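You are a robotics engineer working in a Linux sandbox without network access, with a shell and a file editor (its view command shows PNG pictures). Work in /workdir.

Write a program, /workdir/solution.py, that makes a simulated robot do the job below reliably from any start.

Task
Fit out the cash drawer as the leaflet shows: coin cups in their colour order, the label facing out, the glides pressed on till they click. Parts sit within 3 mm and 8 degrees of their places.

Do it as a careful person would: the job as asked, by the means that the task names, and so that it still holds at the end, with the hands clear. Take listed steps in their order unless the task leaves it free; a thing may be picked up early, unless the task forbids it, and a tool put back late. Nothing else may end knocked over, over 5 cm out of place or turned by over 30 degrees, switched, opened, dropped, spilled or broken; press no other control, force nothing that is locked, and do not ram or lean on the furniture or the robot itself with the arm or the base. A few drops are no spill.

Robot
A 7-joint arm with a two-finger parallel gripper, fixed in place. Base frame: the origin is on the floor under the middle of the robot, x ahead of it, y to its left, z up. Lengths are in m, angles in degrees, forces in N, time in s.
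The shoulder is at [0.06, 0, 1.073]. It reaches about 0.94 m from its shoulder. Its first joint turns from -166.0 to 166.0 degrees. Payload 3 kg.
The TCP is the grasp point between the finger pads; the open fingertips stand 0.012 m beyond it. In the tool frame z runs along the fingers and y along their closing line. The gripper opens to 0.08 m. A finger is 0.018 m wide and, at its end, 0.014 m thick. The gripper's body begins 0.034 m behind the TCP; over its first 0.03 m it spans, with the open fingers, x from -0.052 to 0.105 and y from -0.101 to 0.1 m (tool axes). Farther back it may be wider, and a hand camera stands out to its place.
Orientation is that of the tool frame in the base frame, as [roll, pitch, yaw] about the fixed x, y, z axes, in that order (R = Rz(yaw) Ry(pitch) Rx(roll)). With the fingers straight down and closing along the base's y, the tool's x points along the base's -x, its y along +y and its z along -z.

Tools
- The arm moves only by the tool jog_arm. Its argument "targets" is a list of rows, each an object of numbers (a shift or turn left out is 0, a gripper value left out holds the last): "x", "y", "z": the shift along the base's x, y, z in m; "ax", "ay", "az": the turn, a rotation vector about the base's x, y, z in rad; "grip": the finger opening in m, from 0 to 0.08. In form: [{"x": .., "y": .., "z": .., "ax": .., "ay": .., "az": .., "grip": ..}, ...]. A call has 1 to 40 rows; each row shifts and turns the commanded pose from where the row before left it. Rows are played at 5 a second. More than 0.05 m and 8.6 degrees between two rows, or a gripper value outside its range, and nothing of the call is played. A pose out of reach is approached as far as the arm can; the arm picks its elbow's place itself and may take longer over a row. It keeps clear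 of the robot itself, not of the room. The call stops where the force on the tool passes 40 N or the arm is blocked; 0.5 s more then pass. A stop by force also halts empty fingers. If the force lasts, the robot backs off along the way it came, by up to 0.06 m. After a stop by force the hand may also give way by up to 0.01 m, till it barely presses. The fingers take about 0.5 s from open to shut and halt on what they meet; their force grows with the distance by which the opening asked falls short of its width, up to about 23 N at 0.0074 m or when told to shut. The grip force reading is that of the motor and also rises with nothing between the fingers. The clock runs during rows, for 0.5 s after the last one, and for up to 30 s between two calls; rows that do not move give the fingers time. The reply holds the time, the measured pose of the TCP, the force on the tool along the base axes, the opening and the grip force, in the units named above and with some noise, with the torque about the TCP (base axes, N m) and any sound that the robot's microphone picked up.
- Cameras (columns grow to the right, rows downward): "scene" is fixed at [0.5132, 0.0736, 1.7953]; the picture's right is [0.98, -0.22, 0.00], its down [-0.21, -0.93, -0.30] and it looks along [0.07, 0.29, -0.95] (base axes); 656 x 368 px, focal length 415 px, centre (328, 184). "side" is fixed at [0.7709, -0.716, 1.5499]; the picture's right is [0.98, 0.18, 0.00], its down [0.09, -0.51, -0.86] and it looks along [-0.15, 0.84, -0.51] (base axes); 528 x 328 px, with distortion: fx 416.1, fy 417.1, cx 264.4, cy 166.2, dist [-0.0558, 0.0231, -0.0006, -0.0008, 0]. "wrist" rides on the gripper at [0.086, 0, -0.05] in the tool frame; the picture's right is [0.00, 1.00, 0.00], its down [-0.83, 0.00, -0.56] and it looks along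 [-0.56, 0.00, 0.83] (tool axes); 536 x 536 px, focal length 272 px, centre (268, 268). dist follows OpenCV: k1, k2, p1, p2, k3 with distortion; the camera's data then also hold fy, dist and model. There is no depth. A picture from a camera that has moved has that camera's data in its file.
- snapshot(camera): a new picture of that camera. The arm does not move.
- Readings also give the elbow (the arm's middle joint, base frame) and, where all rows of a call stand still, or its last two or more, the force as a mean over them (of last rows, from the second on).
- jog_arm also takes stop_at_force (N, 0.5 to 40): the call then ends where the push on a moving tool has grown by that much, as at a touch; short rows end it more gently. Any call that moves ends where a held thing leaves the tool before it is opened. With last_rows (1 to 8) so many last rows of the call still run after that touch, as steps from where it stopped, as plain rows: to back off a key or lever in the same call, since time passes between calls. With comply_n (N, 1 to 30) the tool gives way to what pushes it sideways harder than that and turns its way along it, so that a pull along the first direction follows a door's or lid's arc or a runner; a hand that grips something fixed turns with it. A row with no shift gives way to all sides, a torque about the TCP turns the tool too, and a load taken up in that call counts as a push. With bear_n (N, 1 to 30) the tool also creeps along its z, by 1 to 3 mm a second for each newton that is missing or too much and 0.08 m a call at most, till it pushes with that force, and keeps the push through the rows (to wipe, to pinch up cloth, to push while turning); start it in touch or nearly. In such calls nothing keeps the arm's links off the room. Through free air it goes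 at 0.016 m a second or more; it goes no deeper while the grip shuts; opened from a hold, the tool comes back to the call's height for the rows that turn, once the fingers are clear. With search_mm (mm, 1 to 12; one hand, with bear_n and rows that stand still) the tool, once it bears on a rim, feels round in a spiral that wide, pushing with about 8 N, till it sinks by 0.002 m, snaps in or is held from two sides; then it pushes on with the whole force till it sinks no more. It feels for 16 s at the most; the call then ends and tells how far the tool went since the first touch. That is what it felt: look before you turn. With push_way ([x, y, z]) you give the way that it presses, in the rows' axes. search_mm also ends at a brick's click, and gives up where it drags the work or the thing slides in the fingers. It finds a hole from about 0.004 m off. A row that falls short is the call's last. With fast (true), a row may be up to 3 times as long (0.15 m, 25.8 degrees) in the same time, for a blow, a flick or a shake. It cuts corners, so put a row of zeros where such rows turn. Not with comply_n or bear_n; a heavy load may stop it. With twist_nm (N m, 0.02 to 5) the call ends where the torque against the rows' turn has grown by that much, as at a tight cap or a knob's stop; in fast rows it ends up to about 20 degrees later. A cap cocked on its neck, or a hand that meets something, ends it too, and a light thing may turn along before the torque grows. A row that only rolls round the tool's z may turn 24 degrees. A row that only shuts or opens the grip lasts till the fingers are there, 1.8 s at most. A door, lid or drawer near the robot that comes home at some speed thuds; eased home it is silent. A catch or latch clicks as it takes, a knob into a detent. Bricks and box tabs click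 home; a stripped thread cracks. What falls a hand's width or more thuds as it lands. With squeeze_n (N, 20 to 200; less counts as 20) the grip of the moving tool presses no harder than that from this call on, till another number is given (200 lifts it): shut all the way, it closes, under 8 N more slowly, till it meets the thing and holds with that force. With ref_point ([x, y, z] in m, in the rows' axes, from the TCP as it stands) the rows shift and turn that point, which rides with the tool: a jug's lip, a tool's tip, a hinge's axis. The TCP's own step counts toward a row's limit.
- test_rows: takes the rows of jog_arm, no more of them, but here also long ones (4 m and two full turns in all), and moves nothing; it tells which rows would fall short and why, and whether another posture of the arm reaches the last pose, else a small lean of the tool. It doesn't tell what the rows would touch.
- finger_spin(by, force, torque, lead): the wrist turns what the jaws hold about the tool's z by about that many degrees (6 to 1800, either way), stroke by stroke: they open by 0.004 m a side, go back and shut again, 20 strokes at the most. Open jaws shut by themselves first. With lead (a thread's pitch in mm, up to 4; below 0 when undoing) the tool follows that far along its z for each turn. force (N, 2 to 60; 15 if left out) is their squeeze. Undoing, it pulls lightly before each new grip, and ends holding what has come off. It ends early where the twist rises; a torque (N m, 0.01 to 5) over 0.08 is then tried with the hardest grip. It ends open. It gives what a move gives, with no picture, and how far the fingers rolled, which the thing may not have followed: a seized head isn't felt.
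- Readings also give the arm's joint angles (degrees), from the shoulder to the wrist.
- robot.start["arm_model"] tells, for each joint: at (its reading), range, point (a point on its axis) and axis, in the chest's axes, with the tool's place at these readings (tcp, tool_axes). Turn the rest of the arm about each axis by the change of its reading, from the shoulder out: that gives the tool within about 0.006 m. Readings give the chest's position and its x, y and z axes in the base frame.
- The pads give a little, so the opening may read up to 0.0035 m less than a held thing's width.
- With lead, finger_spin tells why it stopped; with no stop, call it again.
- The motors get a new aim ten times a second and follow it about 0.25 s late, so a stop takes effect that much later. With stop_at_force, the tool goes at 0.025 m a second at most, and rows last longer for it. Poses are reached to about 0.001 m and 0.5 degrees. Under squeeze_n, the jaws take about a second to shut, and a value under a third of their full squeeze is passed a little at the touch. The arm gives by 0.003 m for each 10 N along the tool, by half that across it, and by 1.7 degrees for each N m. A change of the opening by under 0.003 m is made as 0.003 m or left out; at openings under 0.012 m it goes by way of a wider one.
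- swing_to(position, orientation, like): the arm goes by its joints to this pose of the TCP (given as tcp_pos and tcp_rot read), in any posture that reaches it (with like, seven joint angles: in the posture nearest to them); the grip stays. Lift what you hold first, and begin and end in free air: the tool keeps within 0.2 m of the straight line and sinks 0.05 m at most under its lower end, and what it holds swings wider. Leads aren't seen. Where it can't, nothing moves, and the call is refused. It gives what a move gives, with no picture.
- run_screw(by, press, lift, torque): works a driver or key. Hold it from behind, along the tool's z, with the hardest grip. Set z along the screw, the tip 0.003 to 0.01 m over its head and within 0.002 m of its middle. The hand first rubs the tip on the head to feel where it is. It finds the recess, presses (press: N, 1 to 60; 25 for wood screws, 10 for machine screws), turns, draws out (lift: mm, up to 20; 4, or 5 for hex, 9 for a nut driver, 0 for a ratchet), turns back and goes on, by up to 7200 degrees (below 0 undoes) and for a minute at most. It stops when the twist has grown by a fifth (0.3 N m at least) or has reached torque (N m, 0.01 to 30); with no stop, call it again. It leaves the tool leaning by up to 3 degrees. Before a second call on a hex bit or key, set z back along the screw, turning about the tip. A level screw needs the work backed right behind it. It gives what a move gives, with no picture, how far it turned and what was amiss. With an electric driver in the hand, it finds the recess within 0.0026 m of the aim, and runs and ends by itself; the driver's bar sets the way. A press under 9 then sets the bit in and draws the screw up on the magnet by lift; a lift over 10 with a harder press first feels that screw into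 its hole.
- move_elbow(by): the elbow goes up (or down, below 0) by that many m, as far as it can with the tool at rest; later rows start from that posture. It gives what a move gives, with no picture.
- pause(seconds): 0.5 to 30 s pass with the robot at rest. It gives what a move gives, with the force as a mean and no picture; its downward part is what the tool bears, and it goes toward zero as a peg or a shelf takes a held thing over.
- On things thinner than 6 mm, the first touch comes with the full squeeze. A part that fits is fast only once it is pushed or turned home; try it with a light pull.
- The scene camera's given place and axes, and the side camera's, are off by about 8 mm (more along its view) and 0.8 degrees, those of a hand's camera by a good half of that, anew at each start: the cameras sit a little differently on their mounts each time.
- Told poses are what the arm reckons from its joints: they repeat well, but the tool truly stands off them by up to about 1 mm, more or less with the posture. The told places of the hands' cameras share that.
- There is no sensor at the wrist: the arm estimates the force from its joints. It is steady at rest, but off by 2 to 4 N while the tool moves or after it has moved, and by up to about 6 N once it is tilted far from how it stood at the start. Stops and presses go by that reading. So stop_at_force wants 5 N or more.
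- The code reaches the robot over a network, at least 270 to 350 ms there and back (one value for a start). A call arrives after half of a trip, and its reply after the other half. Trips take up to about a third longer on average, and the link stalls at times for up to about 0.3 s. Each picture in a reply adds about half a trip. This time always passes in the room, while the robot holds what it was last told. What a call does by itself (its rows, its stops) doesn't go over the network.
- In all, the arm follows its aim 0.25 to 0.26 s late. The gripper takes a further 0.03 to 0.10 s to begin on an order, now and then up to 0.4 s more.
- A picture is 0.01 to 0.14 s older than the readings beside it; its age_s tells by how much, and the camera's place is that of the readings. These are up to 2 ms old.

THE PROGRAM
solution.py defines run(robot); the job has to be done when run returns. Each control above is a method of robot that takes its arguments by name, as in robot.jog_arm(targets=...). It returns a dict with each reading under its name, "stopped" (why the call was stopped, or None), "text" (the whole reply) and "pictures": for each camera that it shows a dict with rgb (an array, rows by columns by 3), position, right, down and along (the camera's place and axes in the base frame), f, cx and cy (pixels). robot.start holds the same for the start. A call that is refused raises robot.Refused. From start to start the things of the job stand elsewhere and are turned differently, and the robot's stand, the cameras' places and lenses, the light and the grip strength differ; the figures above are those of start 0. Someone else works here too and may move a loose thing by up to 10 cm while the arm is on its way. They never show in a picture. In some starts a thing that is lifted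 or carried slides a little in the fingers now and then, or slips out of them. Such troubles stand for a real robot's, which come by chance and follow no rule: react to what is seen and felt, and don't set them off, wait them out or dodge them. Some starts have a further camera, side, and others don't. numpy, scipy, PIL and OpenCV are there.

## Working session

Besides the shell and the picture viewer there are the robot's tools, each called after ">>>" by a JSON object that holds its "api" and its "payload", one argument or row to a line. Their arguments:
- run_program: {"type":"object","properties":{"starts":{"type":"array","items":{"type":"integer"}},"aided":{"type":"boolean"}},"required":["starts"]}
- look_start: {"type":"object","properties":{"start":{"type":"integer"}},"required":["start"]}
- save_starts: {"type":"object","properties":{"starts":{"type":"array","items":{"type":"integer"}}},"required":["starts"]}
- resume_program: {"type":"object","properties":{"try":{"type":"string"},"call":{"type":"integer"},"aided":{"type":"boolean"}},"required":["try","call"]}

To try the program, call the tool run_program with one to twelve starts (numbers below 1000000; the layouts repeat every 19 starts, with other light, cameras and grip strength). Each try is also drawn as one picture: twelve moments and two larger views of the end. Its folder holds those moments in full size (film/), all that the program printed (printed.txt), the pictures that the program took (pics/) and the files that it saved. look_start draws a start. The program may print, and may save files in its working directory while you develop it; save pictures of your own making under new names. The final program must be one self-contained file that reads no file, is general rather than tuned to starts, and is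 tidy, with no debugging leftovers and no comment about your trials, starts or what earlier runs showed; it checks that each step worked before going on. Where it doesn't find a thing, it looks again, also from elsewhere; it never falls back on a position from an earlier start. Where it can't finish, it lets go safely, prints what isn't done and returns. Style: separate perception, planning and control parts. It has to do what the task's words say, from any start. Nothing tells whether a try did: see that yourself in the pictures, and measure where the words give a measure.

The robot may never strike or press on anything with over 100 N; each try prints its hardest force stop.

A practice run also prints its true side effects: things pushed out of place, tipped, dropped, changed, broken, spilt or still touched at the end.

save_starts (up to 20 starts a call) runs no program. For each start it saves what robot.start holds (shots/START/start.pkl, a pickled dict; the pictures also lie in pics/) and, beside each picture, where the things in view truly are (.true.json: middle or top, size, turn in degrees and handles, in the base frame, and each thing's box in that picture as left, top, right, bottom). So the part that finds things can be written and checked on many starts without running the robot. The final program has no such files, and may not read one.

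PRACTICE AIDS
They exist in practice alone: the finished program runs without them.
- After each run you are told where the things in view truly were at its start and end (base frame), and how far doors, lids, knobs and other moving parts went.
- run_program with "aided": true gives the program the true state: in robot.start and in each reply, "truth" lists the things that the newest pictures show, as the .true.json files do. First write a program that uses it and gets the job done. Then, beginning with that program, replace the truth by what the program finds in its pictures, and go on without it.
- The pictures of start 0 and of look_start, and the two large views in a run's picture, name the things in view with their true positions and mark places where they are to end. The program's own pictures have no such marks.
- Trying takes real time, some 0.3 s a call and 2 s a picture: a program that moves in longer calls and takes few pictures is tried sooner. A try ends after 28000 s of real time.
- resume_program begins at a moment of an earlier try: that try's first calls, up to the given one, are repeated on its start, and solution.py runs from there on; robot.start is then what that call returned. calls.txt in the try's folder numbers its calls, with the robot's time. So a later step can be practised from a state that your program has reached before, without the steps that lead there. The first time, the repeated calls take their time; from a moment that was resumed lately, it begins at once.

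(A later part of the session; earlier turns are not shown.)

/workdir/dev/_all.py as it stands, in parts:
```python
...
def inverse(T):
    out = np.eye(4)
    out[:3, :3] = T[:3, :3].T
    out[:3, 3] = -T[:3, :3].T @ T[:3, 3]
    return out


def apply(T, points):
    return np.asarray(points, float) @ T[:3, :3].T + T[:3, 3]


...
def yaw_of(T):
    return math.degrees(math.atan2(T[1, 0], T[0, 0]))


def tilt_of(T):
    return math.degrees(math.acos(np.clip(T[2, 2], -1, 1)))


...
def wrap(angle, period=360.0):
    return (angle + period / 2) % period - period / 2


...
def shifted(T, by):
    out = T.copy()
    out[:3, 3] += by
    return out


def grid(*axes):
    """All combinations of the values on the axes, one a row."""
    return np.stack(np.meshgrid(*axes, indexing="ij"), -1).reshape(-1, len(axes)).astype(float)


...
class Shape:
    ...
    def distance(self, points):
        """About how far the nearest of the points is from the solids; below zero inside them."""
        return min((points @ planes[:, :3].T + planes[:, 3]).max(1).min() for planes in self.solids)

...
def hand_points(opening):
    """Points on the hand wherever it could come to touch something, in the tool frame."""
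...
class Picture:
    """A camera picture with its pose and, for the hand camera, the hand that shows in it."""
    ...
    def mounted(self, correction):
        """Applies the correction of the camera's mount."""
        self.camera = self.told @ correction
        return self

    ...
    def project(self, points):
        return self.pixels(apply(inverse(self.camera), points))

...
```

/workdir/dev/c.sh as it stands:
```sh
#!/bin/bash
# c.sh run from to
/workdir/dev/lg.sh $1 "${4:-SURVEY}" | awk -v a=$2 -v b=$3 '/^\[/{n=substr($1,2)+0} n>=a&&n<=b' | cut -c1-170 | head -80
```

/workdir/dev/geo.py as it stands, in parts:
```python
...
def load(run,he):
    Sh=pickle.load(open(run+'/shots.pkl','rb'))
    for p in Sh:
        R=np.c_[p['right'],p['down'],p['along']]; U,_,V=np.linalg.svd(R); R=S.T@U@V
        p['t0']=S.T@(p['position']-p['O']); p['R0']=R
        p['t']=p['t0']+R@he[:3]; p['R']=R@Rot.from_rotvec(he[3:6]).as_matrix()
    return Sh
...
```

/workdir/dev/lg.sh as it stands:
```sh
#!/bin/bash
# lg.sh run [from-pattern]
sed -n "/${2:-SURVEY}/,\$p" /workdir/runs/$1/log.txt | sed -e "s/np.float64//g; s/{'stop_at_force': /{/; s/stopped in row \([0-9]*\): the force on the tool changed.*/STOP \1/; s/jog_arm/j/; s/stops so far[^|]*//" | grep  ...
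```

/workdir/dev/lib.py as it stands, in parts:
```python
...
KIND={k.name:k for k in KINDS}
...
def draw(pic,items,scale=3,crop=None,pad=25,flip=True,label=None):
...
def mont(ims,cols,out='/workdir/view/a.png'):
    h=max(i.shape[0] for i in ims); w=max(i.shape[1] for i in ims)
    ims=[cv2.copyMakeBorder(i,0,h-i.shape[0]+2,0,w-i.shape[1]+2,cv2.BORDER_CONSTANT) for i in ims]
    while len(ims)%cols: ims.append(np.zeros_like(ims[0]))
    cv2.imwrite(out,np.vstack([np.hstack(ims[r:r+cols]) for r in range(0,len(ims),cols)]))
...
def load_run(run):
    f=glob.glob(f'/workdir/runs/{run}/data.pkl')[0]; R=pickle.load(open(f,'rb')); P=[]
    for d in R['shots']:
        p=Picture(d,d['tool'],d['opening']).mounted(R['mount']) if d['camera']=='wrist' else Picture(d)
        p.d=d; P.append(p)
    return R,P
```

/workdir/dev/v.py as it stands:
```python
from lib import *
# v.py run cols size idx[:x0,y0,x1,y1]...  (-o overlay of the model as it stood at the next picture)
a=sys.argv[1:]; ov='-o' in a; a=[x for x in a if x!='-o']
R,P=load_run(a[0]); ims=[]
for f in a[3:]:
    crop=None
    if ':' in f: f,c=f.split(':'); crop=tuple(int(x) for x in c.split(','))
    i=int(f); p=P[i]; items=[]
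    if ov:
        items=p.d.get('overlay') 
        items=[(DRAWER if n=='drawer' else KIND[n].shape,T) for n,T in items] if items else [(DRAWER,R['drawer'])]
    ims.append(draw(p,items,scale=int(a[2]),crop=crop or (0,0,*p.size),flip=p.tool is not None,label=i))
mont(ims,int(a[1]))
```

View /workdir/view/a.png

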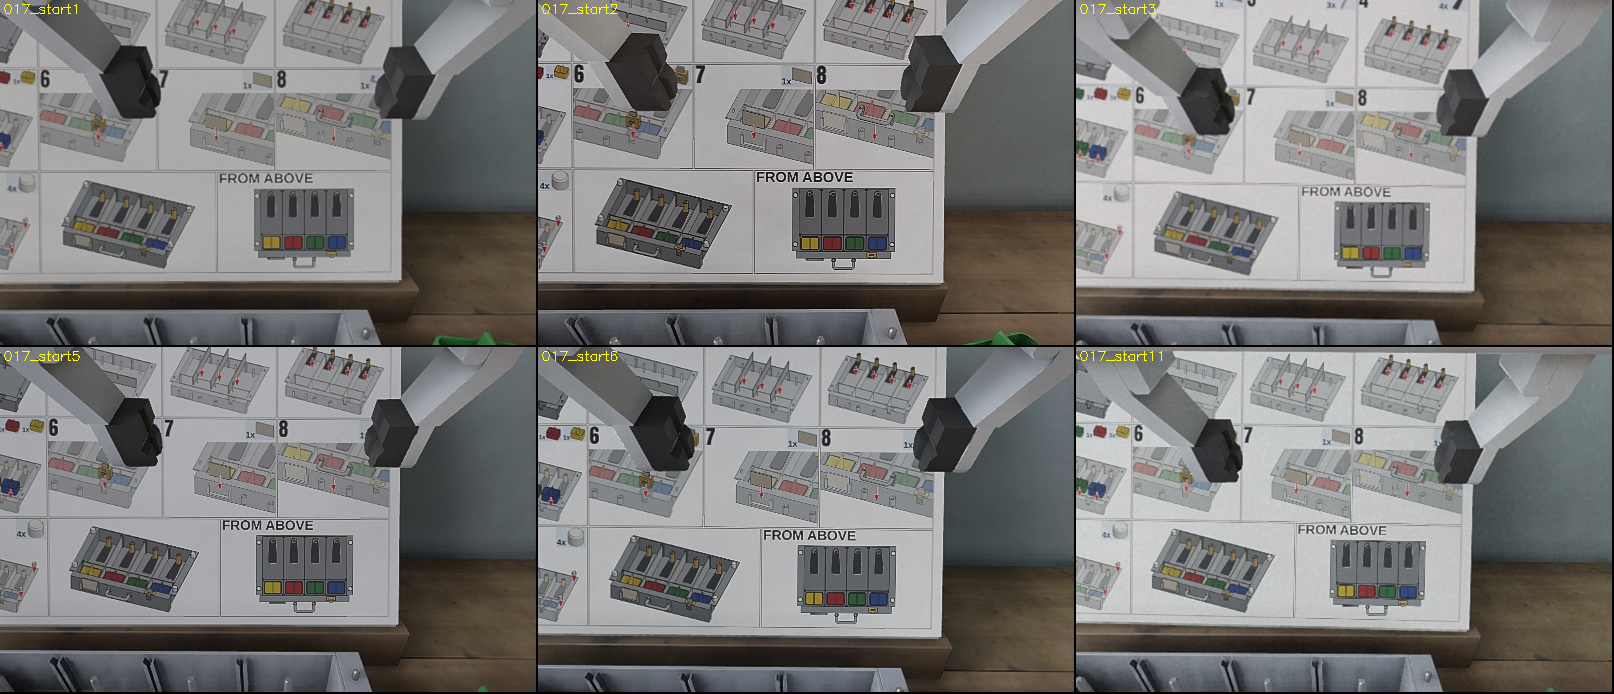

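```bash
cd /workdir && grep -n "pic " runs/017_start11/log.txt | sed -n 33,48p | cut -d' ' -f1-4 | tr '\n' ';'; echo; dev/c.sh 017_start11 283 335 | grep -v "{8.0}.*op 0.0[0-9]* $"; python dev/v.py 017_start11 4 400 -o 32:130,280,410,536 33:130,280,410,536 34:130,280,410,536 35:130,280,410,536 36 37 40 41
```

```text
244:[205] pic 32 t=452.9;252:[212] pic 33 t=468.4;280:[239] pic 34 t=510.6;328:[285] pic 35 t=607.6;344:[298] pic 36 t=631.0;346:[301] pic 37 t=636.0;350:[305] pic 38 t=655.7;357:[310] pic 39 t=663.7;359:[313] pic 40 t=668.7;363:[317] pic 41 t=690.6;373:[325] pic 42 t=705.2;375:[328] pic 43 t=710.2;379:[332] pic 44 t=731.6;389:[341] pic 45 t=748.5;399:[349] pic 46 t=765.5;405:[353] pic 47 t=771.1;
[283] j 16  [300.47  55.69 117.09] F [-0.7, 1.2, -1.8] op 0.0125 
[285] pic 35 t=607.6 q=[7.5, 50.6, 17.0, 75.7, -15.2, 55.7, -106.5]
  in_hand [ 0.77 -2.73  1.16 -2.85 -0.64 -0.82] [((0.43), 59)] est-true [ 3.34 11.24 -3.11] tilt 8
  drawer_in [-0.31 -0.7   0.26] [ 0.01 -0.02  0.03] 0.52 262
  INSERTED note weight [-0.17 -0.08  0.58 -0.08  0.07  0.01]
[292] j 1  [299.48  54.55  57.89] F [-0.8, 0.0, -0.4] op 0.0245 
[293] j 4  [299.34  54.27  85.69] F [0.4, 0.4, -1.5] op 0.0245 
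  SET DOWN [300.05  54.51  12.45   0.    -0.    86.72]
[294] j 4  [299.34  54.27 110.19] F [-0.4, 0.8, -1.3] op 0.0245 
[295] j 13  [307.08 -83.12 215.39] F [0.7, 1.3, -0.6] op 0.0245 
[296] j 1  [307.08 -83.12 215.29] F [0.4, 1.2, -0.4] op 0.0799 
[298] pic 36 t=631.0 q=[14.8, 27.2, 1.1, 96.1, -8.0, 69.8, -25.4]
[299] j 12  [285.95 -63.8  215.69] F [-0.7, -1.4, 0.7] op 0.0799 
[301] pic 37 t=636.0 q=[17.4, 26.8, -4.8, 97.3, 14.6, 67.2, 41.0]
  REVIEW [('coin cup', [226.0, -104.0, 12.0]), ('coin cup', [243.0, -17.0, 12.0]), ('coin cup', [238.0, 53.0, 12.0]), ('coin cup', [210.0, -196.0, 12.0]), ('lock', [110.0
[302] j 22  [300.54  54.48  99.29] F [-0.7, -0.8, 0.7] op 0.0799 
[303] j 1  [301.11  54.2   98.59] F [-0.6, -0.3, 0.6] op 0.0242 
[305] pic 38 t=655.7 q=[8.4, 52.1, 15.5, 75.6, -14.8, 54.3, -85.4]
  refit note weight False [0. 0. 0. 0. 0. 0.] [((0.08), 12)] est-true [ 9.71 69.34 -0.64] tilt 0
  SETBACK in sight the note weight is not where it was
  SETBACK in fetch the note weight is not where it was
[306] j 2  [300.89  54.13 110.29] F [0.0, 0.0, -0.8] op 0.0242 
[307] j 10  [307.22 -83.12 215.29] F [-0.6, 0.5, -1.6] op 0.0242 
[308] j 1  [307.36 -82.84 215.39] F [-0.4, 0.4, -1.2] op 0.0799 
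[310] pic 39 t=663.7 q=[13.4, 27.3, 2.8, 95.9, -9.0, 70.1, -24.9]
[311] j 12  [284.96 -64.09 215.49] F [0.1, 0.5, -0.3] op 0.0799 
[313] pic 40 t=668.7 q=[18.0, 26.6, -5.4, 97.7, 14.6, 66.8, 40.6]
  REVIEW [('coin cup', [226.0, -104.0, 12.0]), ('coin cup', [243.0, -17.0, 12.0]), ('coin cup', [238.0, 53.0, 12.0]), ('coin cup', [210.0, -196.0, 12.0]), ('lock', [110.0
[314] j 21  [292.71 -15.09  97.99] F [-0.3, 1.0, 0.8] op 0.0799 
[315] j 1  [292.99 -15.51  97.69] F [-0.2, 1.0, 0.6] op 0.024 
[317] pic 41 t=690.6 q=[4.8, 40.5, 14.6, 96.6, -13.6, 44.9, -85.3]
  refit note weight True [-0.36 -0.37  0.65 -0.   -0.    0.26] [((0.94), 144), ((0.94), 144), ((0.49), 75)] est-true [ 0.9  -0.35  0.01] tilt 0
[320] j 5 {8.0} [293.34 -14.88  57.89] F [0.0, 2.0, 0.9] op 0.024 STOP 4
  SETBACK in take the fingers met something over the note weight
  SETBACK in fetch the fingers met something over the note weight
[321] j 7  [292.99 -15.37 109.89] F [-0.4, 1.2, -0.6] op 0.024 
[322] j 10  [307.71 -82.77 215.99] F [-0.2, 0.4, -0.4] op 0.024 
[323] j 1  [307.79 -82.42 216.29] F [-0.2, 0.2, -0.5] op 0.0799 
[325] pic 42 t=705.2 q=[13.8, 27.5, 2.4, 95.5, -9.0, 70.6, -24.8]
[326] j 12  [284.54 -64.79 214.49] F [0.8, 0.0, -0.3] op 0.0799 
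[328] pic 43 t=710.2 q=[16.3, 26.5, -3.4, 97.9, 13.8, 66.7, 41.0]
  REVIEW [('coin cup', [226.0, -104.0, 12.0]), ('coin cup', [243.0, -17.0, 12.0]), ('coin cup', [238.0, 53.0, 12.0]), ('coin cup', [210.0, -196.0, 12.0]), ('lock', [110.0
[329] j 23  [292.85 -13.68  97.39] F [0.0, 0.1, 0.6] op 0.0799 
[330] j 1  [292.85 -13.53  97.39] F [-0.2, 0.1, 0.2] op 0.0245 
[332] pic 44 t=731.6 q=[0.1, 42.1, 19.6, 95.3, -12.6, 46.4, -97.2]
  refit note weight True [-0.54 -0.5   0.31 -0.    0.    0.2 ] [((0.95), 147), ((0.95), 147), ((0.5), 76)] est-true [ 0.96 -0.44 -0.33] tilt 0
```

View /workdir/view/a.png

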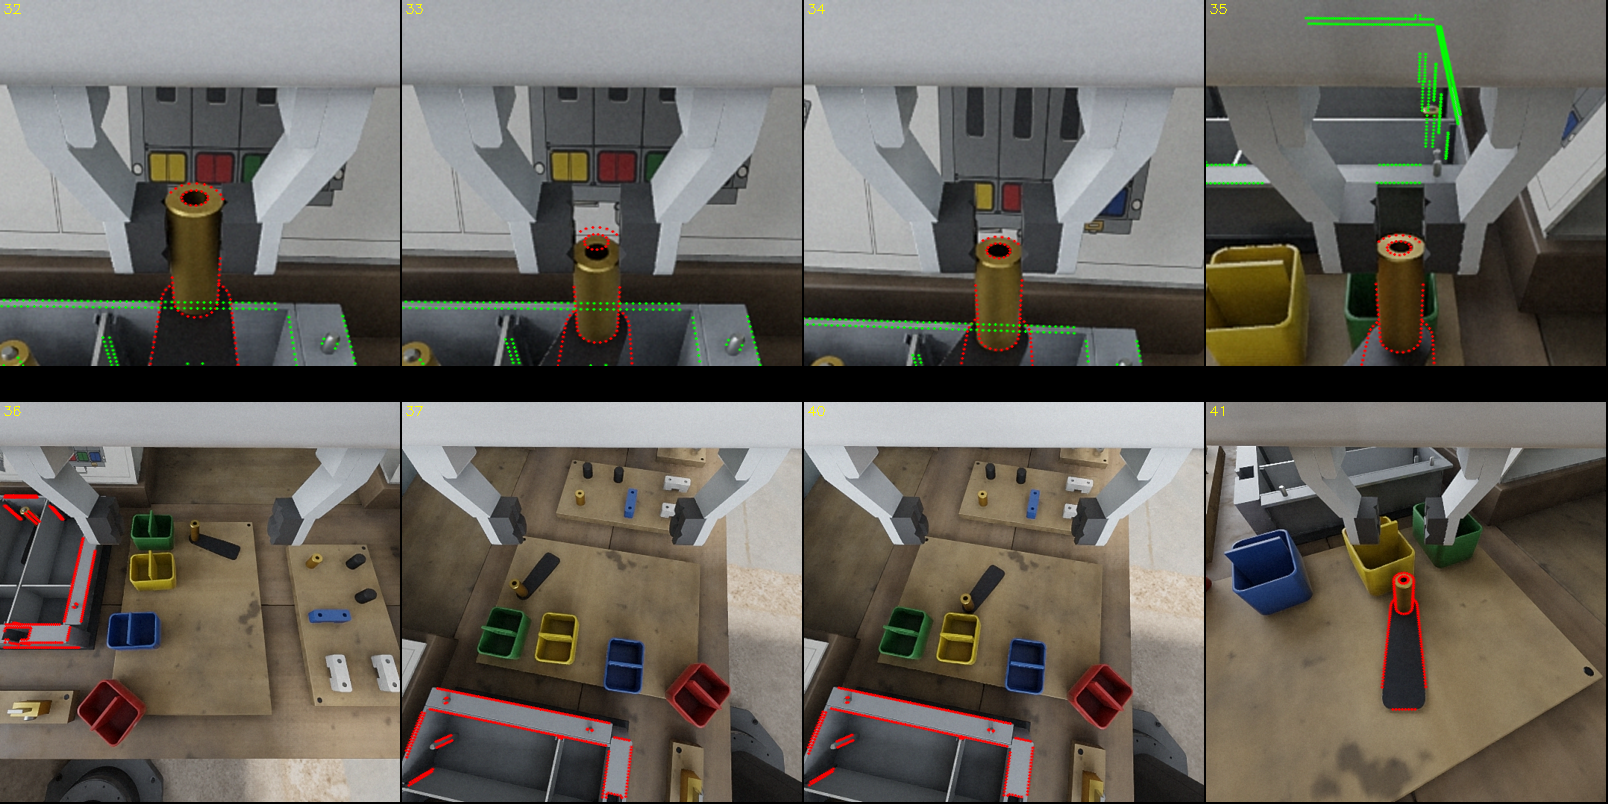

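```bash
cd /workdir && dev/c.sh 017_start11 317 321; dev/c.sh 017_start11 332 340; dev/c.sh 017_start11 492 520;  dev/c.sh 017_start11 588 625 | cut -c1-150
```

```text
[317] pic 41 t=690.6 q=[4.8, 40.5, 14.6, 96.6, -13.6, 44.9, -85.3]
  refit note weight True [-0.36 -0.37  0.65 -0.   -0.    0.26] [((0.94), 144), ((0.94), 144), ((0.49), 75)] est-true [ 0.9  -0.35  0.01] tilt 0
[318] j 6 {8.0} [294.19 -14.6   69.09] F [0.2, 0.3, 1.3] op 0.024 
[319] j 5 {8.0} [292.92 -14.88  60.19] F [0.7, 2.5, 2.6] op 0.024 
[320] j 5 {8.0} [293.34 -14.88  57.89] F [0.0, 2.0, 0.9] op 0.024 STOP 4
  SETBACK in take the fingers met something over the note weight
  SETBACK in fetch the fingers met something over the note weight
[321] j 7  [292.99 -15.37 109.89] F [-0.4, 1.2, -0.6] op 0.024 
[332] pic 44 t=731.6 q=[0.1, 42.1, 19.6, 95.3, -12.6, 46.4, -97.2]
  refit note weight True [-0.54 -0.5   0.31 -0.    0.    0.2 ] [((0.95), 147), ((0.95), 147), ((0.5), 76)] est-true [ 0.96 -0.44 -0.33] tilt 0
[333] j 6 {8.0} [293.34 -15.02  69.39] F [0.0, 1.1, 0.9] op 0.0245 
[334] j 4 {8.0} [292.99 -15.37  59.09] F [-0.4, 1.0, 1.2] op 0.0245 
[335] j 5 {8.0} [293.2  -14.17  49.29] F [-0.9, 1.4, 1.0] op 0.0245 
[336] j 5 {8.0} [293.2  -15.59  43.39] F [1.3, 1.2, 0.1] op 0.0245 
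[337] j 1  [293.2  -15.59  43.49] F [1.0, 0.7, 0.3] op 0.0137 
[338] j 5  [293.41 -15.23  63.49] F [-0.5, 1.1, -2.6] op 0.0137 
  TAKEN note weight None [293.27 -14.81  12.31  -0.    -0.    66.5 ] heading 167 lean 4 [-0.1   0.    0.19 -0.   -0.1   0.  ]
[339] j 15  [107.59  83.56 102.09] F [0.3, 1.1, -0.5] op 0.0137 
[492] j 4  [ -91.34 -123.4   100.19] F [-0.6, -0.2, -1.2] op 0.0019 
[493] j 3 {8.0} [ -91.48 -124.39   98.29] F [0.1, 0.5, -0.7] op 0.0019 
[494] j 5 {8.0} [ -91.62 -124.25   93.39] F [-1.1, -0.1, -0.1] op 0.0019 
[495] j 3 {8.0} [ -91.62 -124.95   92.39] F [-1.1, 0.7, 1.2] op 0.0019 
[496] j 18 {8.0} [ -91.98 -124.6    75.79] F [0.7, -0.4, -0.9] op 0.0019 STOP 16
[497] j 9  [ -91.62 -124.67  100.89] F [0.1, 0.7, -1.4] op 0.0019 
[498] j 4  [ -92.75 -123.54  105.89] F [-0.7, 0.8, 0.2] op 0.0019 
[500] pic 64 t=1057.4 q=[19.1, 18.2, 32.3, 137.2, -20.6, 28.7, -66.3]
  in_hand [ 0.01 -0.06 -0.   -0.04 -0.02  0.02] [((0.87), 52)] est-true [-0.75  0.46 -1.16] tilt 0
  drawer_in [-0.12 -0.28 -0.02] [ 0.    0.05 -0.06] 0.9 292
[501] j 4 {8.0} [ -92.26 -123.47  101.49] F [-0.7, 0.8, 1.9] op 0.0019 
[502] j 5 {8.0} [ -91.62 -123.54   96.79] F [1.6, 0.1, 1.2] op 0.0019 
[503] j 3 {8.0} [ -91.34 -124.39   96.69] F [1.3, 0.2, 1.3] op 0.0019 
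[504] j 3 {8.0} [ -92.54 -125.02   96.99] F [-0.9, 0.3, 1.3] op 0.0019 
[505] j 3 {8.0} [ -91.76 -124.25   96.99] F [0.5, 0.5, -1.2] op 0.0019 
[506] j 21 {8.0} [ -92.05 -124.1    88.19] F [2.5, 0.8, -0.2] op 0.0019 STOP 9
[507] j 6  [ -91.76 -124.25  103.99] F [-0.1, 0.3, -1.5] op 0.0019 
[508] j 3 {8.0} [ -91.2  -123.82  101.59] F [0.8, 1.3, 0.1] op 0.0019 
[509] j 5 {8.0} [ -90.91 -123.54   97.19] F [0.4, 1.4, 1.7] op 0.0019 
[510] j 21 {8.0} [ -91.27 -123.19   88.19] F [-0.8, 1.4, 1.0] op 0.0019 STOP 9
[511] j 6  [ -90.7  -123.33  103.29] F [0.4, 0.6, -2.2] op 0.0019 
[512] j 3 {8.0} [ -92.89 -123.96  102.29] F [0.6, -0.2, -0.8] op 0.0019 
[513] j 5 {8.0} [ -93.03 -123.25   97.79] F [0.5, 1.3, 1.4] op 0.0019 
[514] j 3 {8.0} [ -91.83 -123.33   96.99] F [0.7, 0.4, 1.0] op 0.0019 
[515] j 3 {8.0} [ -92.26 -123.33   97.39] F [0.8, 0.9, 0.5] op 0.0019 
[516] j 21 {8.0} [ -92.82 -123.18   87.89] F [-0.2, 1.1, 1.3] op 0.0019 STOP 8
[517] j 6  [ -92.4  -123.04  103.99] F [-2.0, 0.1, -2.4] op 0.0019 
[518] j 3 {8.0} [ -91.62 -124.81  102.29] F [-0.2, 1.1, -0.8] op 0.0019 
[519] j 5 {8.0} [ -91.62 -124.95   96.59] F [-2.1, -0.1, 0.6] op 0.0019 
[520] j 3 {8.0} [ -90.7  -124.74   96.69] F [0.5, 0.7, -0.1] op 0.0019 
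[588] j 3 {8.0} [-111.41 -195.44   58.19] F [-0.3, 0.1, 0.6] op 0.0019 
[589] j 3 {8.0} [-110.2  -195.51   57.79] F [0.1, 0.4, 0.1] op 0.0019 
[590] j 13 {8.0} [-110.27 -195.86   39.99] F [-0.2, 1.4, 1.6] op 0.0019 STOP 13
  INSERTED label [-0.51 -0.57 -0.11  0.19  0.04 -0.03]
[591] j 1  [-110.27 -195.86   39.99] F [-0.3, 1.7, 1.6] op 0.0149 
[592] j 4  [-110.42 -195.72   69.69] F [-1.1, 0.0, -2.8] op 0.0149 
  SET DOWN [-109.99 -194.98    5.04    0.     -0.      0.46]
[593] j 6  [-110.63 -195.79  109.69] F [-0.2, 1.2, 0.3] op 0.0149 
[594] j 14  [   0.44 -219.85  216.79] F [-2.4, 2.4, 0.2] op 0.0149 
[595] j 1  [   0.16 -219.42  216.29] F [-1.5, 1.7, -0.1] op 0.0799 
[597] pic 67 t=1237.2 q=[4.0, -9.6, 38.6, 143.4, 6.1, 59.5, -7.4]
[598] j 14  [  23.08 -196.81  214.99] F [-2.3, 0.7, -0.9] op 0.0799 
[600] pic 68 t=1242.8 q=[12.3, -12.7, 31.7, 150.8, -12.9, 40.2, -81.8]
  REVIEW [('pull', [0.0, -186.0, 4.0]), ('glide', [-265.0, -191.0, 18.0]), ('glide', [-295.0, 73.0, 18.0]), ('glide', [-358.0, -11.0, 18.0]), ('glide'
[601] j 5  [-111.41 -194.87   95.39] F [1.4, -0.4, 0.9] op 0.0799 
[602] j 1  [-111.05 -194.94   94.99] F [1.2, -0.1, 0.3] op 0.0151 
[604] pic 69 t=1251.2 q=[18.8, 11.7, 35.4, 149.7, -18.2, 22.0, -64.3]
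  refit label True [ 0.52  0.17  0.05 -0.   -0.    0.24] [((0.98), 119)] est-true [-0.48  0.66 -1.04] tilt 0
[605] j 6 {8.0} [-109.99 -194.31   66.09] F [-0.9, 2.3, 1.2] op 0.0151 
[606] j 5 {8.0} [-109.92 -194.52   56.29] F [-0.1, 1.3, 0.4] op 0.0151 
[607] j 4 {8.0} [-110.06 -194.94   45.89] F [-0.6, 1.8, 1.3] op 0.0151 
[608] j 4 {8.0} [-110.49 -194.38   39.99] F [-1.2, 0.3, -0.2] op 0.0151 
[609] j 1  [-110.42 -195.01   39.89] F [-1.9, -0.9, -0.2] op 0.0019 
[610] j 5  [-110.42 -194.59   60.09] F [-0.2, -0.2, -3.1] op 0.0019 
  TAKEN label None [-110.12 -194.7     5.05   -0.     -0.      0.36] heading -180 lean 0 [ 0.3   0.   -0.16  0.    0.    0.  ]
[611] j 8  [ -91.62 -122.97  105.09] F [0.0, 2.0, 0.0] op 0.0019 
[613] pic 70 t=1265.6 q=[15.7, 19.1, 35.4, 137.0, -23.2, 29.1, -65.2]
  in_hand [ 0.01 -0.08  0.   -0.05 -0.02  0.01] [((0.89), 49)] est-true [-0.09 -0.04 -1.74] tilt 0
  drawer_in [-0.03 -0.45  0.08] [ 0.02  0.06 -0.07] 0.92 240
[614] j 5 {8.0} [ -91.83 -123.47   95.29] F [-1.0, 2.6, 1.3] op 0.0019 
[615] j 5 {8.0} [ -92.19 -124.25   89.39] F [-0.5, 3.2, 1.2] op 0.0019 
[616] j 16 {8.0} [ -92.61 -124.39   67.09] F [-1.4, -0.2, 0.0] op 0.0019 
  INSERTED label [-0.34 -0.81 13.65  0.05 -0.12 -0.24]
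[617] j 1  [ -92.61 -124.39   67.09] F [-1.6, 0.0, 0.2] op 0.0149 
[618] j 4  [ -92.4  -124.17   97.29] F [-0.5, 0.9, -2.3] op 0.0149 
[619] j 1  [ -92.33 -124.1    97.29] F [-0.5, 0.9, -2.3] op 0.0 
[620] j 1  [ -91.83 -118.38   96.79] F [-0.5, -0.5, -0.2] op 0.0 
[621] j 5 {8.0} [ -92.25 -117.24   82.79] F [-1.2, -0.1, 0.4] op 0.0 
[622] j 20 {10} [ -91.12 -116.54   72.29] F [-0.3, 0.7, 0.5] op 0.0 STOP 16
[623] j 4  [ -92.18 -117.03   94.49] F [0.7, 0.5, -1.9] op 0.0 
  PRESSED label 10 2.88
[624] j 1  [ -91.48 -118.16   94.39] F [-0.3, 1.0, -0.8] op 0.0 
[625] j 5 {8.0} [ -91.83 -117.95   82.89] F [0.3, 0.3, 1.4] op 0.0 
```

```bash
cd /workdir && dev/c.sh 017_start11 452 476 | cut -c1-150; grep "STOP\|force on the tool" runs/017_start11/log.txt | awk -F'[][]' '$2>476 && $2<563 {print $2, $4}' | tr '\n' ';'; echo; dev/c.sh 017_start11 625 630;  dev/c.sh 017_start6 357 384 | cut -c1-150; grep -h -B0 "TAKEN label" runs/01[57]*/log.txt; grep -h "INSERTED label\|PRESSED label" runs/01[57]*/log.txt
```

```text
[452] j 4  [  89.76 -116.96  104.59] F [0.2, 1.1, -0.8] op 0.0 
  PRESSED lock 20 0.37
  SECURE lock True [0. 0. 0. 0. 0. 0.]
[453] j 26  [-110.63 -195.79   94.69] F [0.0, 0.7, -0.8] op 0.0 
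[454] j 1  [-110.56 -195.72   94.79] F [0.0, 0.7, -0.8] op 0.0149 
[456] pic 61 t=975.1 q=[21.5, 11.2, 32.9, 150.0, -17.1, 21.4, -65.2]
  refit label True [ 0.05 -0.13  0.04  0.    0.    0.31] [((0.94), 116)] est-true [-0.35  0.38 -1.05] tilt 0
[457] j 6 {8.0} [-110.56 -195.29   65.09] F [-1.1, 0.2, 1.5] op 0.0149 
[458] j 5 {8.0} [-109.78 -194.38   56.99] F [-0.3, -0.1, 0.1] op 0.0149 
[459] j 5 {8.0} [-109.85 -194.87   45.59] F [-1.3, 0.4, 0.1] op 0.0149 
[460] j 4 {8.0} [-109.85 -195.15   39.99] F [-1.3, -0.1, 1.5] op 0.0149 
[461] j 1  [-109.78 -195.22   40.09] F [-1.4, 0.0, 1.8] op 0.0019 
[462] j 5  [-109.85 -195.01   59.89] F [-0.7, 1.0, -2.0] op 0.0019 
  TAKEN label None [-109.99 -194.98    5.04    0.     -0.      0.46] heading -179 lean 0 [-0.21  0.    0.05  0.   -0.1   0.  ]
[463] j 8  [ -91.97 -123.33  106.59] F [-0.6, 1.3, 0.9] op 0.0019 
[465] pic 62 t=989.7 q=[20.2, 18.0, 31.4, 137.1, -19.8, 28.9, -67.3]
  in_hand [ 0.01  0.05 -0.   -0.05 -0.01  0.02] [((0.86), 49)] est-true [-0.49  0.61 -0.56] tilt 0
  drawer_in [ 0.07 -0.25 -0.02] [ 0.04  0.05 -0.05] 0.89 236
[466] j 5 {8.0} [ -91.98 -124.46   94.79] F [-0.8, 0.7, 1.5] op 0.0019 
[467] j 5 {8.0} [ -91.76 -123.96   89.99] F [-1.7, 0.1, 1.9] op 0.0019 
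[468] j 16 {8.0} [ -90.63 -124.1    78.09] F [-1.3, 1.7, 1.1] op 0.0019 STOP 11
[469] j 7  [ -90.98 -123.75   96.69] F [-0.5, -0.9, -1.7] op 0.0019 
[470] j 4  [ -92.12 -123.47  106.29] F [-0.2, 0.6, -0.5] op 0.0019 
[472] pic 63 t=1002.1 q=[19.9, 18.0, 31.7, 137.2, -19.9, 28.9, -67.2]
  in_hand [ 0.02  0.11 -0.   -0.05 -0.02  0.  ] [((0.89), 54)] est-true [-0.27  0.55 -0.76] tilt 0
  drawer_in [-0.   -0.22 -0.01] [ 0.05  0.05 -0.06] 0.92 244
[473] j 5 {8.0} [ -91.83 -124.46   97.59] F [-0.6, 1.6, -0.6] op 0.0019 
[474] j 5 {8.0} [ -91.55 -124.17   92.99] F [0.7, 2.2, -0.2] op 0.0019 
[475] j 18 {8.0} [ -91.48 -124.25   78.09] F [0.4, 0.2, 2.8] op 0.0019 STOP 13
[476] j 8  [ -91.62 -123.82   99.89] F [-0.5, 0.3, -2.0] op 0.0019 
481  -91.06 -123.96   77.99;485  -92.61 -123.82   78.29;491  -91.34 -123.11   88.19;496  -91.98 -124.6    75.79;506  -92.05 -124.1    88.19;510  -91.27 -123.19   88.19;516  -92.82 -123.18   87.89;521  -91.06 -124.53   77.79;525  -92.75 -123.96   77.89;537  -90.21 -123.96   77.89;542  -93.04 -124.1    77.99;553  -92.4  -122.48   87.79;561  -91.34 -125.09   75.89;
[625] j 5 {8.0} [ -91.83 -117.95   82.89] F [0.3, 0.3, 1.4] op 0.0 
[626] j 22 {15} [ -92.25 -117.95   69.99] F [0.0, 1.8, -2.1] op 0.0 STOP 17
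[627] j 4  [ -92.47 -118.31   93.99] F [-0.5, 0.5, -2.4] op 0.0 
  PRESSED label 15 0.58
  SECURE label True [0. 0. 0. 0. 0. 0.]
[628] j 14  [   0.52 -203.37   84.89] F [-1.3, -1.2, -0.2] op 0.0 
[629] j 1  [   0.52 -203.51   84.89] F [-1.3, -1.2, -0.1] op 0.0799 
[357] j 5  [-110.81 -195.28   60.16] F [0.0, -1.4, 0.1] op 0.0017 
  TAKEN label None [-110.4  -194.91    5.04    0.     -0.     -0.19] heading 180 lean 0 [-0.23  0.    0.52 -0.   -0.4   0.  ]
[358] j 8  [ -91.77 -122.76  106.36] F [-0.9, 0.5, 1.5] op 0.0017 
[360] pic 51 t=747.7 q=[22.8, 31.3, 29.8, 116.0, -24.9, 39.0, -66.0]
  in_hand [ 0.01  0.18  0.    0.03 -0.01  0.1 ] [((0.52), 26)] est-true [ 0.42  0.64 -1.02] tilt 0
  drawer_in [-0.07  0.02  0.07] [ 0.03  0.02 -0.03] 0.89 264
[361] j 5 {8.0} [ -91.91 -124.31   96.06] F [0.4, 0.3, 2.0] op 0.0017 
[362] j 5 {8.0} [ -91.91 -123.89   89.86] F [0.2, -0.3, 2.3] op 0.0017 
[363] j 16 {8.0} [ -91.7  -123.54   78.16] F [0.7, 0.6, 0.8] op 0.0017 STOP 13
[364] j 7  [ -91.84 -124.1    97.76] F [-0.6, 0.1, -0.6] op 0.0017 
[365] j 4  [ -91.91 -124.17  106.46] F [1.2, -1.0, 2.1] op 0.0017 
[367] pic 52 t=760.6 q=[22.5, 31.3, 30.0, 116.3, -25.0, 38.7, -66.4]
  in_hand [ 0.   -0.07 -0.   -0.06  0.   -0.06] [((0.52), 26)] est-true [ 0.46 -0.31 -1.32] tilt 0
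  drawer_in [0.03 0.02 0.18] [ 0.05  0.06 -0.  ] 0.91 267
[368] j 5 {8.0} [ -91.49 -124.03   98.96] F [0.5, -0.7, 2.7] op 0.0017 
[369] j 5 {8.0} [ -91.42 -123.68   93.26] F [-0.6, -0.7, 2.6] op 0.0017 
[370] j 18 {8.0} [ -91.7  -123.25   78.16] F [-1.2, -0.1, 1.8] op 0.0017 STOP 15
[371] j 8  [ -92.19 -123.75   99.96] F [0.6, 0.8, -0.8] op 0.0017 
[372] j 2 {8.0} [ -90.85 -124.1    98.76] F [0.5, 1.1, 0.5] op 0.0017 
[373] j 5 {8.0} [ -91.13 -123.68   94.46] F [0.1, 0.7, 1.6] op 0.0017 
[374] j 19 {8.0} [ -90.78 -123.18   78.16] F [-0.7, 1.0, 2.4] op 0.0017 STOP 16
[375] j 8  [ -91.06 -123.47   99.96] F [-0.6, 0.6, -2.0] op 0.0017 
[376] j 2 {8.0} [ -91.98 -123.39   98.76] F [-0.4, 1.0, -1.2] op 0.0017 
[377] j 5 {8.0} [ -92.27 -123.96   93.86] F [-0.5, 0.2, 0.5] op 0.0017 
[378] j 18 {8.0} [ -92.05 -123.75   67.36] F [-0.4, -0.3, 2.4] op 0.0017 
  INSERTED label [-0.31 -0.04 13.24 -0.03 -0.11  0.07]
[379] j 1  [ -92.05 -123.75   67.46] F [-0.6, -0.4, 2.7] op 0.0148 
[380] j 4  [ -92.12 -124.38   96.86] F [-1.2, 0.9, 0.6] op 0.0148 
[381] j 1  [ -92.27 -124.24   96.86] F [-1.0, 0.8, 0.7] op 0.0 
[382] j 1  [ -91.9  -116.96   97.16] F [-2.9, -1.2, 2.2] op 0.0 
[383] j 5 {8.0} [ -91.69 -117.74   83.16] F [-1.3, -0.9, 5.0] op 0.0 
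[384] j 20 {10} [ -91.34 -116.82   70.16] F [0.8, -2.3, 4.5] op 0.0 STOP 17
  TAKEN label None [-110.14 -194.84    5.06   -0.     -0.      0.32] heading -180 lean 0 [-0.03  0.   -0.23  0.   -0.1   0.  ]
--
  TAKEN label None [-110.15 -194.58    5.04   -0.     -0.      0.46] heading -180 lean 0 [-0.13  0.   -0.57  0.    0.2   0.  ]
--
  TAKEN label None [-108.98 -194.72    5.09   -0.     -0.     -0.24] heading 0 lean 0 [-0.23  0.    0.29  0.   -0.2   0.  ]
--
  TAKEN label None [-109.71 -194.58    5.05    0.     -0.     -0.12] heading 180 lean 0 [ 0.2   0.   -0.09  0.   -0.    0.  ]
--
  TAKEN label None [-110.04 -195.09    5.05   -0.     -0.      0.1 ] heading -180 lean 0 [-0.18  0.    0.58  0.   -0.2   0.  ]
--
  TAKEN label None [-110.56 -194.58    5.1    -0.     -0.      0.18] heading -180 lean 0 [0.1  0.   0.86 0.   0.1  0.  ]
--
  TAKEN label None [-110.26 -195.09    5.05    0.     -0.     -0.  ] heading 180 lean 0 [-0.13  0.    0.47 -0.   -0.    0.  ]
--
  TAKEN label None [-109.99 -194.98    5.04    0.     -0.      0.46] heading -179 lean 0 [-0.21  0.    0.05  0.   -0.1   0.  ]
--
  TAKEN label None [-110.12 -194.7     5.05   -0.     -0.      0.36] heading -180 lean 0 [ 0.3   0.   -0.16  0.    0.    0.  ]
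--
  TAKEN label None [-109.47 -194.93    5.08   -0.      0.     -0.17] heading 0 lean 0 [-0.06  0.    0.96  0.   -0.    0.  ]
--
  TAKEN label None [-110.28 -194.71    5.04   -0.     -0.      0.49] heading -179 lean 0 [-0.49  0.    0.7   0.   -0.1   0.  ]
--
  TAKEN label None [-109.86 -195.09    5.03    0.     -0.      0.61] heading -179 lean 0 [-0.19  0.    0.7   0.   -0.3   0.  ]
--
  TAKEN label None [-110.4  -194.91    5.04    0.     -0.     -0.19] heading 180 lean 0 [-0.23  0.    0.52 -0.   -0.4   0.  ]
  INSERTED label [-0.3   0.08 13.37 -0.04  0.09 -0.12]
  PRESSED label 10 0.33
  INSERTED label [-0.03 -0.65 17.03  0.56  1.24  1.9 ]
  PRESSED label 10 17.2
  PRESSED label 15 16.01
  PRESSED label 38 27.68
  INSERTED label [ 1.91  0.5  11.81  0.59 -0.07 -0.15]
  PRESSED label 10 0.64
  INSERTED label [-0.02  0.17 12.51  0.04 -0.01 -0.15]
  PRESSED label 10 0.84
  INSERTED label [-0.55 -0.36 16.03  0.19  1.04  2.22]
  PRESSED label 10 15.99
  PRESSED label 15 26.79
  PRESSED label 38 26.3
  INSERTED label [-0.34 -0.17 13.45 -0.19  0.14  0.25]
  PRESSED label 10 -0.41
  INSERTED label [-0.52 -0.17 12.44  0.25 -0.05  0.1 ]
  PRESSED label 10 0.48
  INSERTED label [-0.51 -0.57 -0.11  0.19  0.04 -0.03]
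  INSERTED label [-0.34 -0.81 13.65  0.05 -0.12 -0.24]
  PRESSED label 10 2.88
  PRESSED label 15 0.58
  INSERTED label [ 0.32 -0.06 12.98 -0.01 -0.04 -0.32]
  PRESSED label 10 0.13
  INSERTED label [ 0.29  0.14 11.85  0.21 -0.04  0.13]
  PRESSED label 10 2.32
  PRESSED label 15 2.22
  PRESSED label 20 0.52
  INSERTED label [ 0.05 -0.15 12.23 -0.13 -0.35  0.1 ]
  PRESSED label 10 0.73
  INSERTED label [-0.31 -0.04 13.24 -0.03 -0.11  0.07]
  PRESSED label 10 0.76
```

```bash
cd /workdir/dev && cat > p3.py <<'E'
from lib import *
ims=[]
for run,idx in (('017_start11',[62,5,13,12]),('017_start6',[51,5,13,12])):
    R=pickle.load(open(f'/workdir/runs/{run}/data.pkl','rb'))
    w=R['shots']
    if run=='017_start6':
        print([d['camera'] for d in w[:6]]); k=sum(d['camera']!='wrist' for d in w[:6]); idx=[51]+[i-2+k for i in idx[1:]]
    for i in idx:
        d=w[i]; p=Picture(d,d['tool'],d['opening']).mounted(R['mount'])
        c=p.project(apply(R['drawer'],grid((-124,-60),(-132,-119),(14,53))))
        a=np.maximum(c.min(0)-8,0).astype(int); b=np.minimum(c.max(0)+8,536).astype(int)
        if (b-a).min()<10: continue
        ims.append(draw(p,[],scale=400,crop=(*a,*b),label=i))
mont(ims,4)
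E
python p3.py
```

```text
['wrist', 'scene', 'wrist', 'side', 'wrist', 'wrist']
```

View /workdir/view/a.png

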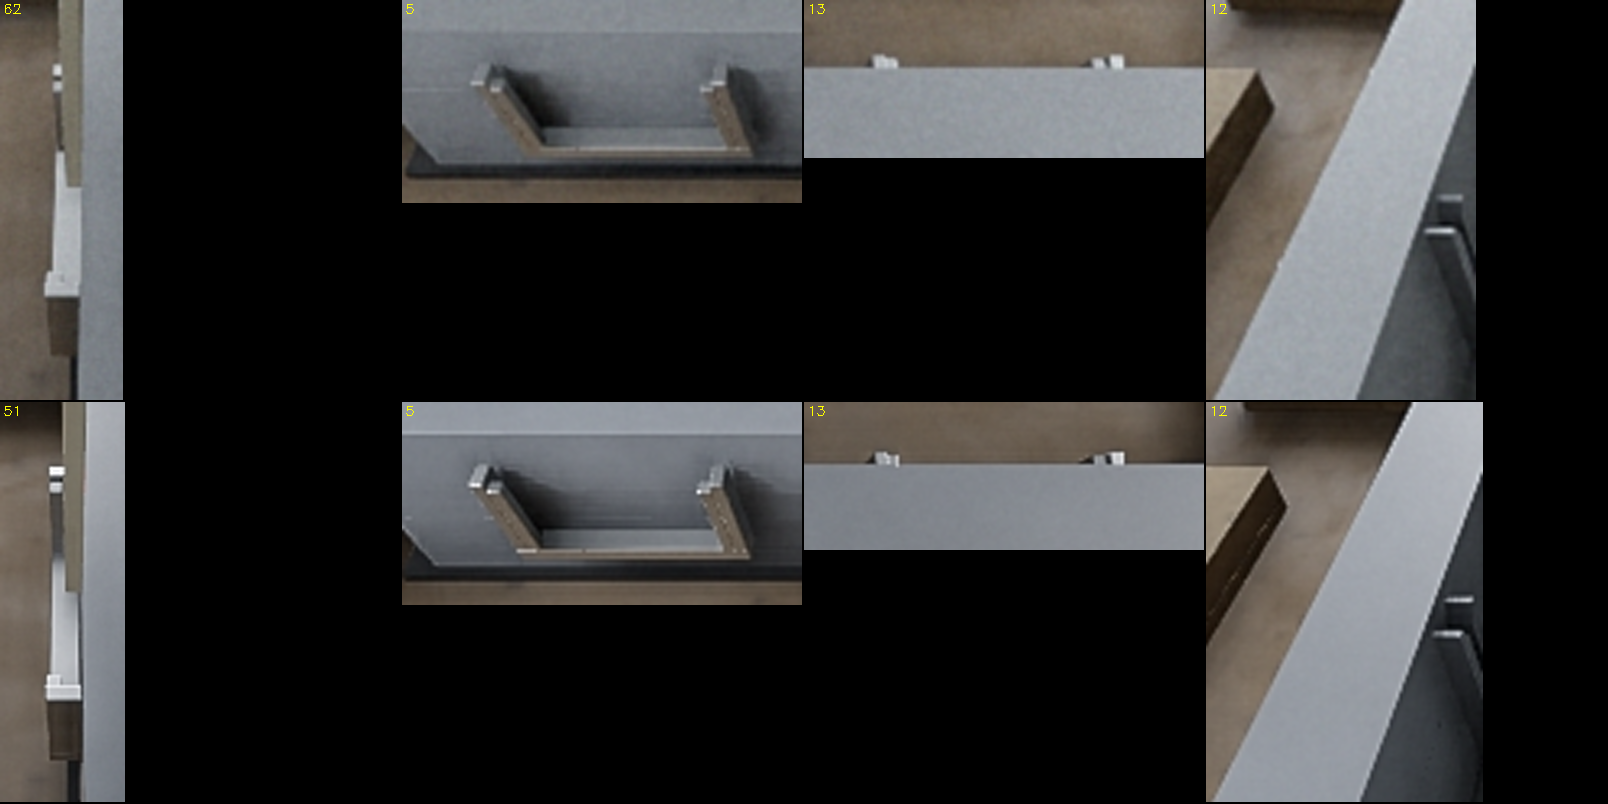

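```bash
cd /workdir/dev && cat > p4.py <<'E'
from lib import *
R,P=load_run('017_start11'); D=inverse(R['drawer']); p=P[41]
print('tool',(D@p.tool)[:3,3],wrap(yaw_of(D@p.tool)+180),180-tilt_of(p.tool))
for n,T,f in p.d['parts']:
    if not f and ('cup' in n or 'weight' in n): print(n,(D@T)[:3,3],round(yaw_of(D@T),1))
for t in p.d['truth']:
    if 'cup' in t['name']: print(t['name'],apply(D,1000*np.array(t['centre'])),t.get('turn',t.get('yaw')))
T=shifted(p.tool,-39.8*Z); pts=apply(T,hand_points(24))
for n,Tp,f in p.d['parts']:
    if 'cup' in n: print(round(KIND[n].shape.distance(apply(inverse(Tp),pts)),1))
mont([draw(p,[(KIND[n].shape,T) for n,T,f in p.d['parts'] if 'cup' in n],scale=800,crop=(150,250,400,480))],1)
E
python p4.py
```

```text
tool [292.92 -15.58  97.69] 156.154634106358 0.2999999999993008
coin cup [ 225.58 -104.24   12.  ] 2.9
coin cup [243.06 -16.67  12.  ] 4.5
coin cup [237.82  52.54  12.  ] 0.2
coin cup [ 209.5  -195.57   12.  ] 143.6
note weight [293.   -14.26  12.  ] 66.3
yellow coin cup [244.06 -17.46  36.09] -41.0
red coin cup [ 210.68 -196.33   36.09] 99.0
green coin cup [239.16  51.14  36.09] -45.0
blue coin cup [ 226.31 -105.83   36.09] -42.0
34.4
2.0
32.6
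64.4
```

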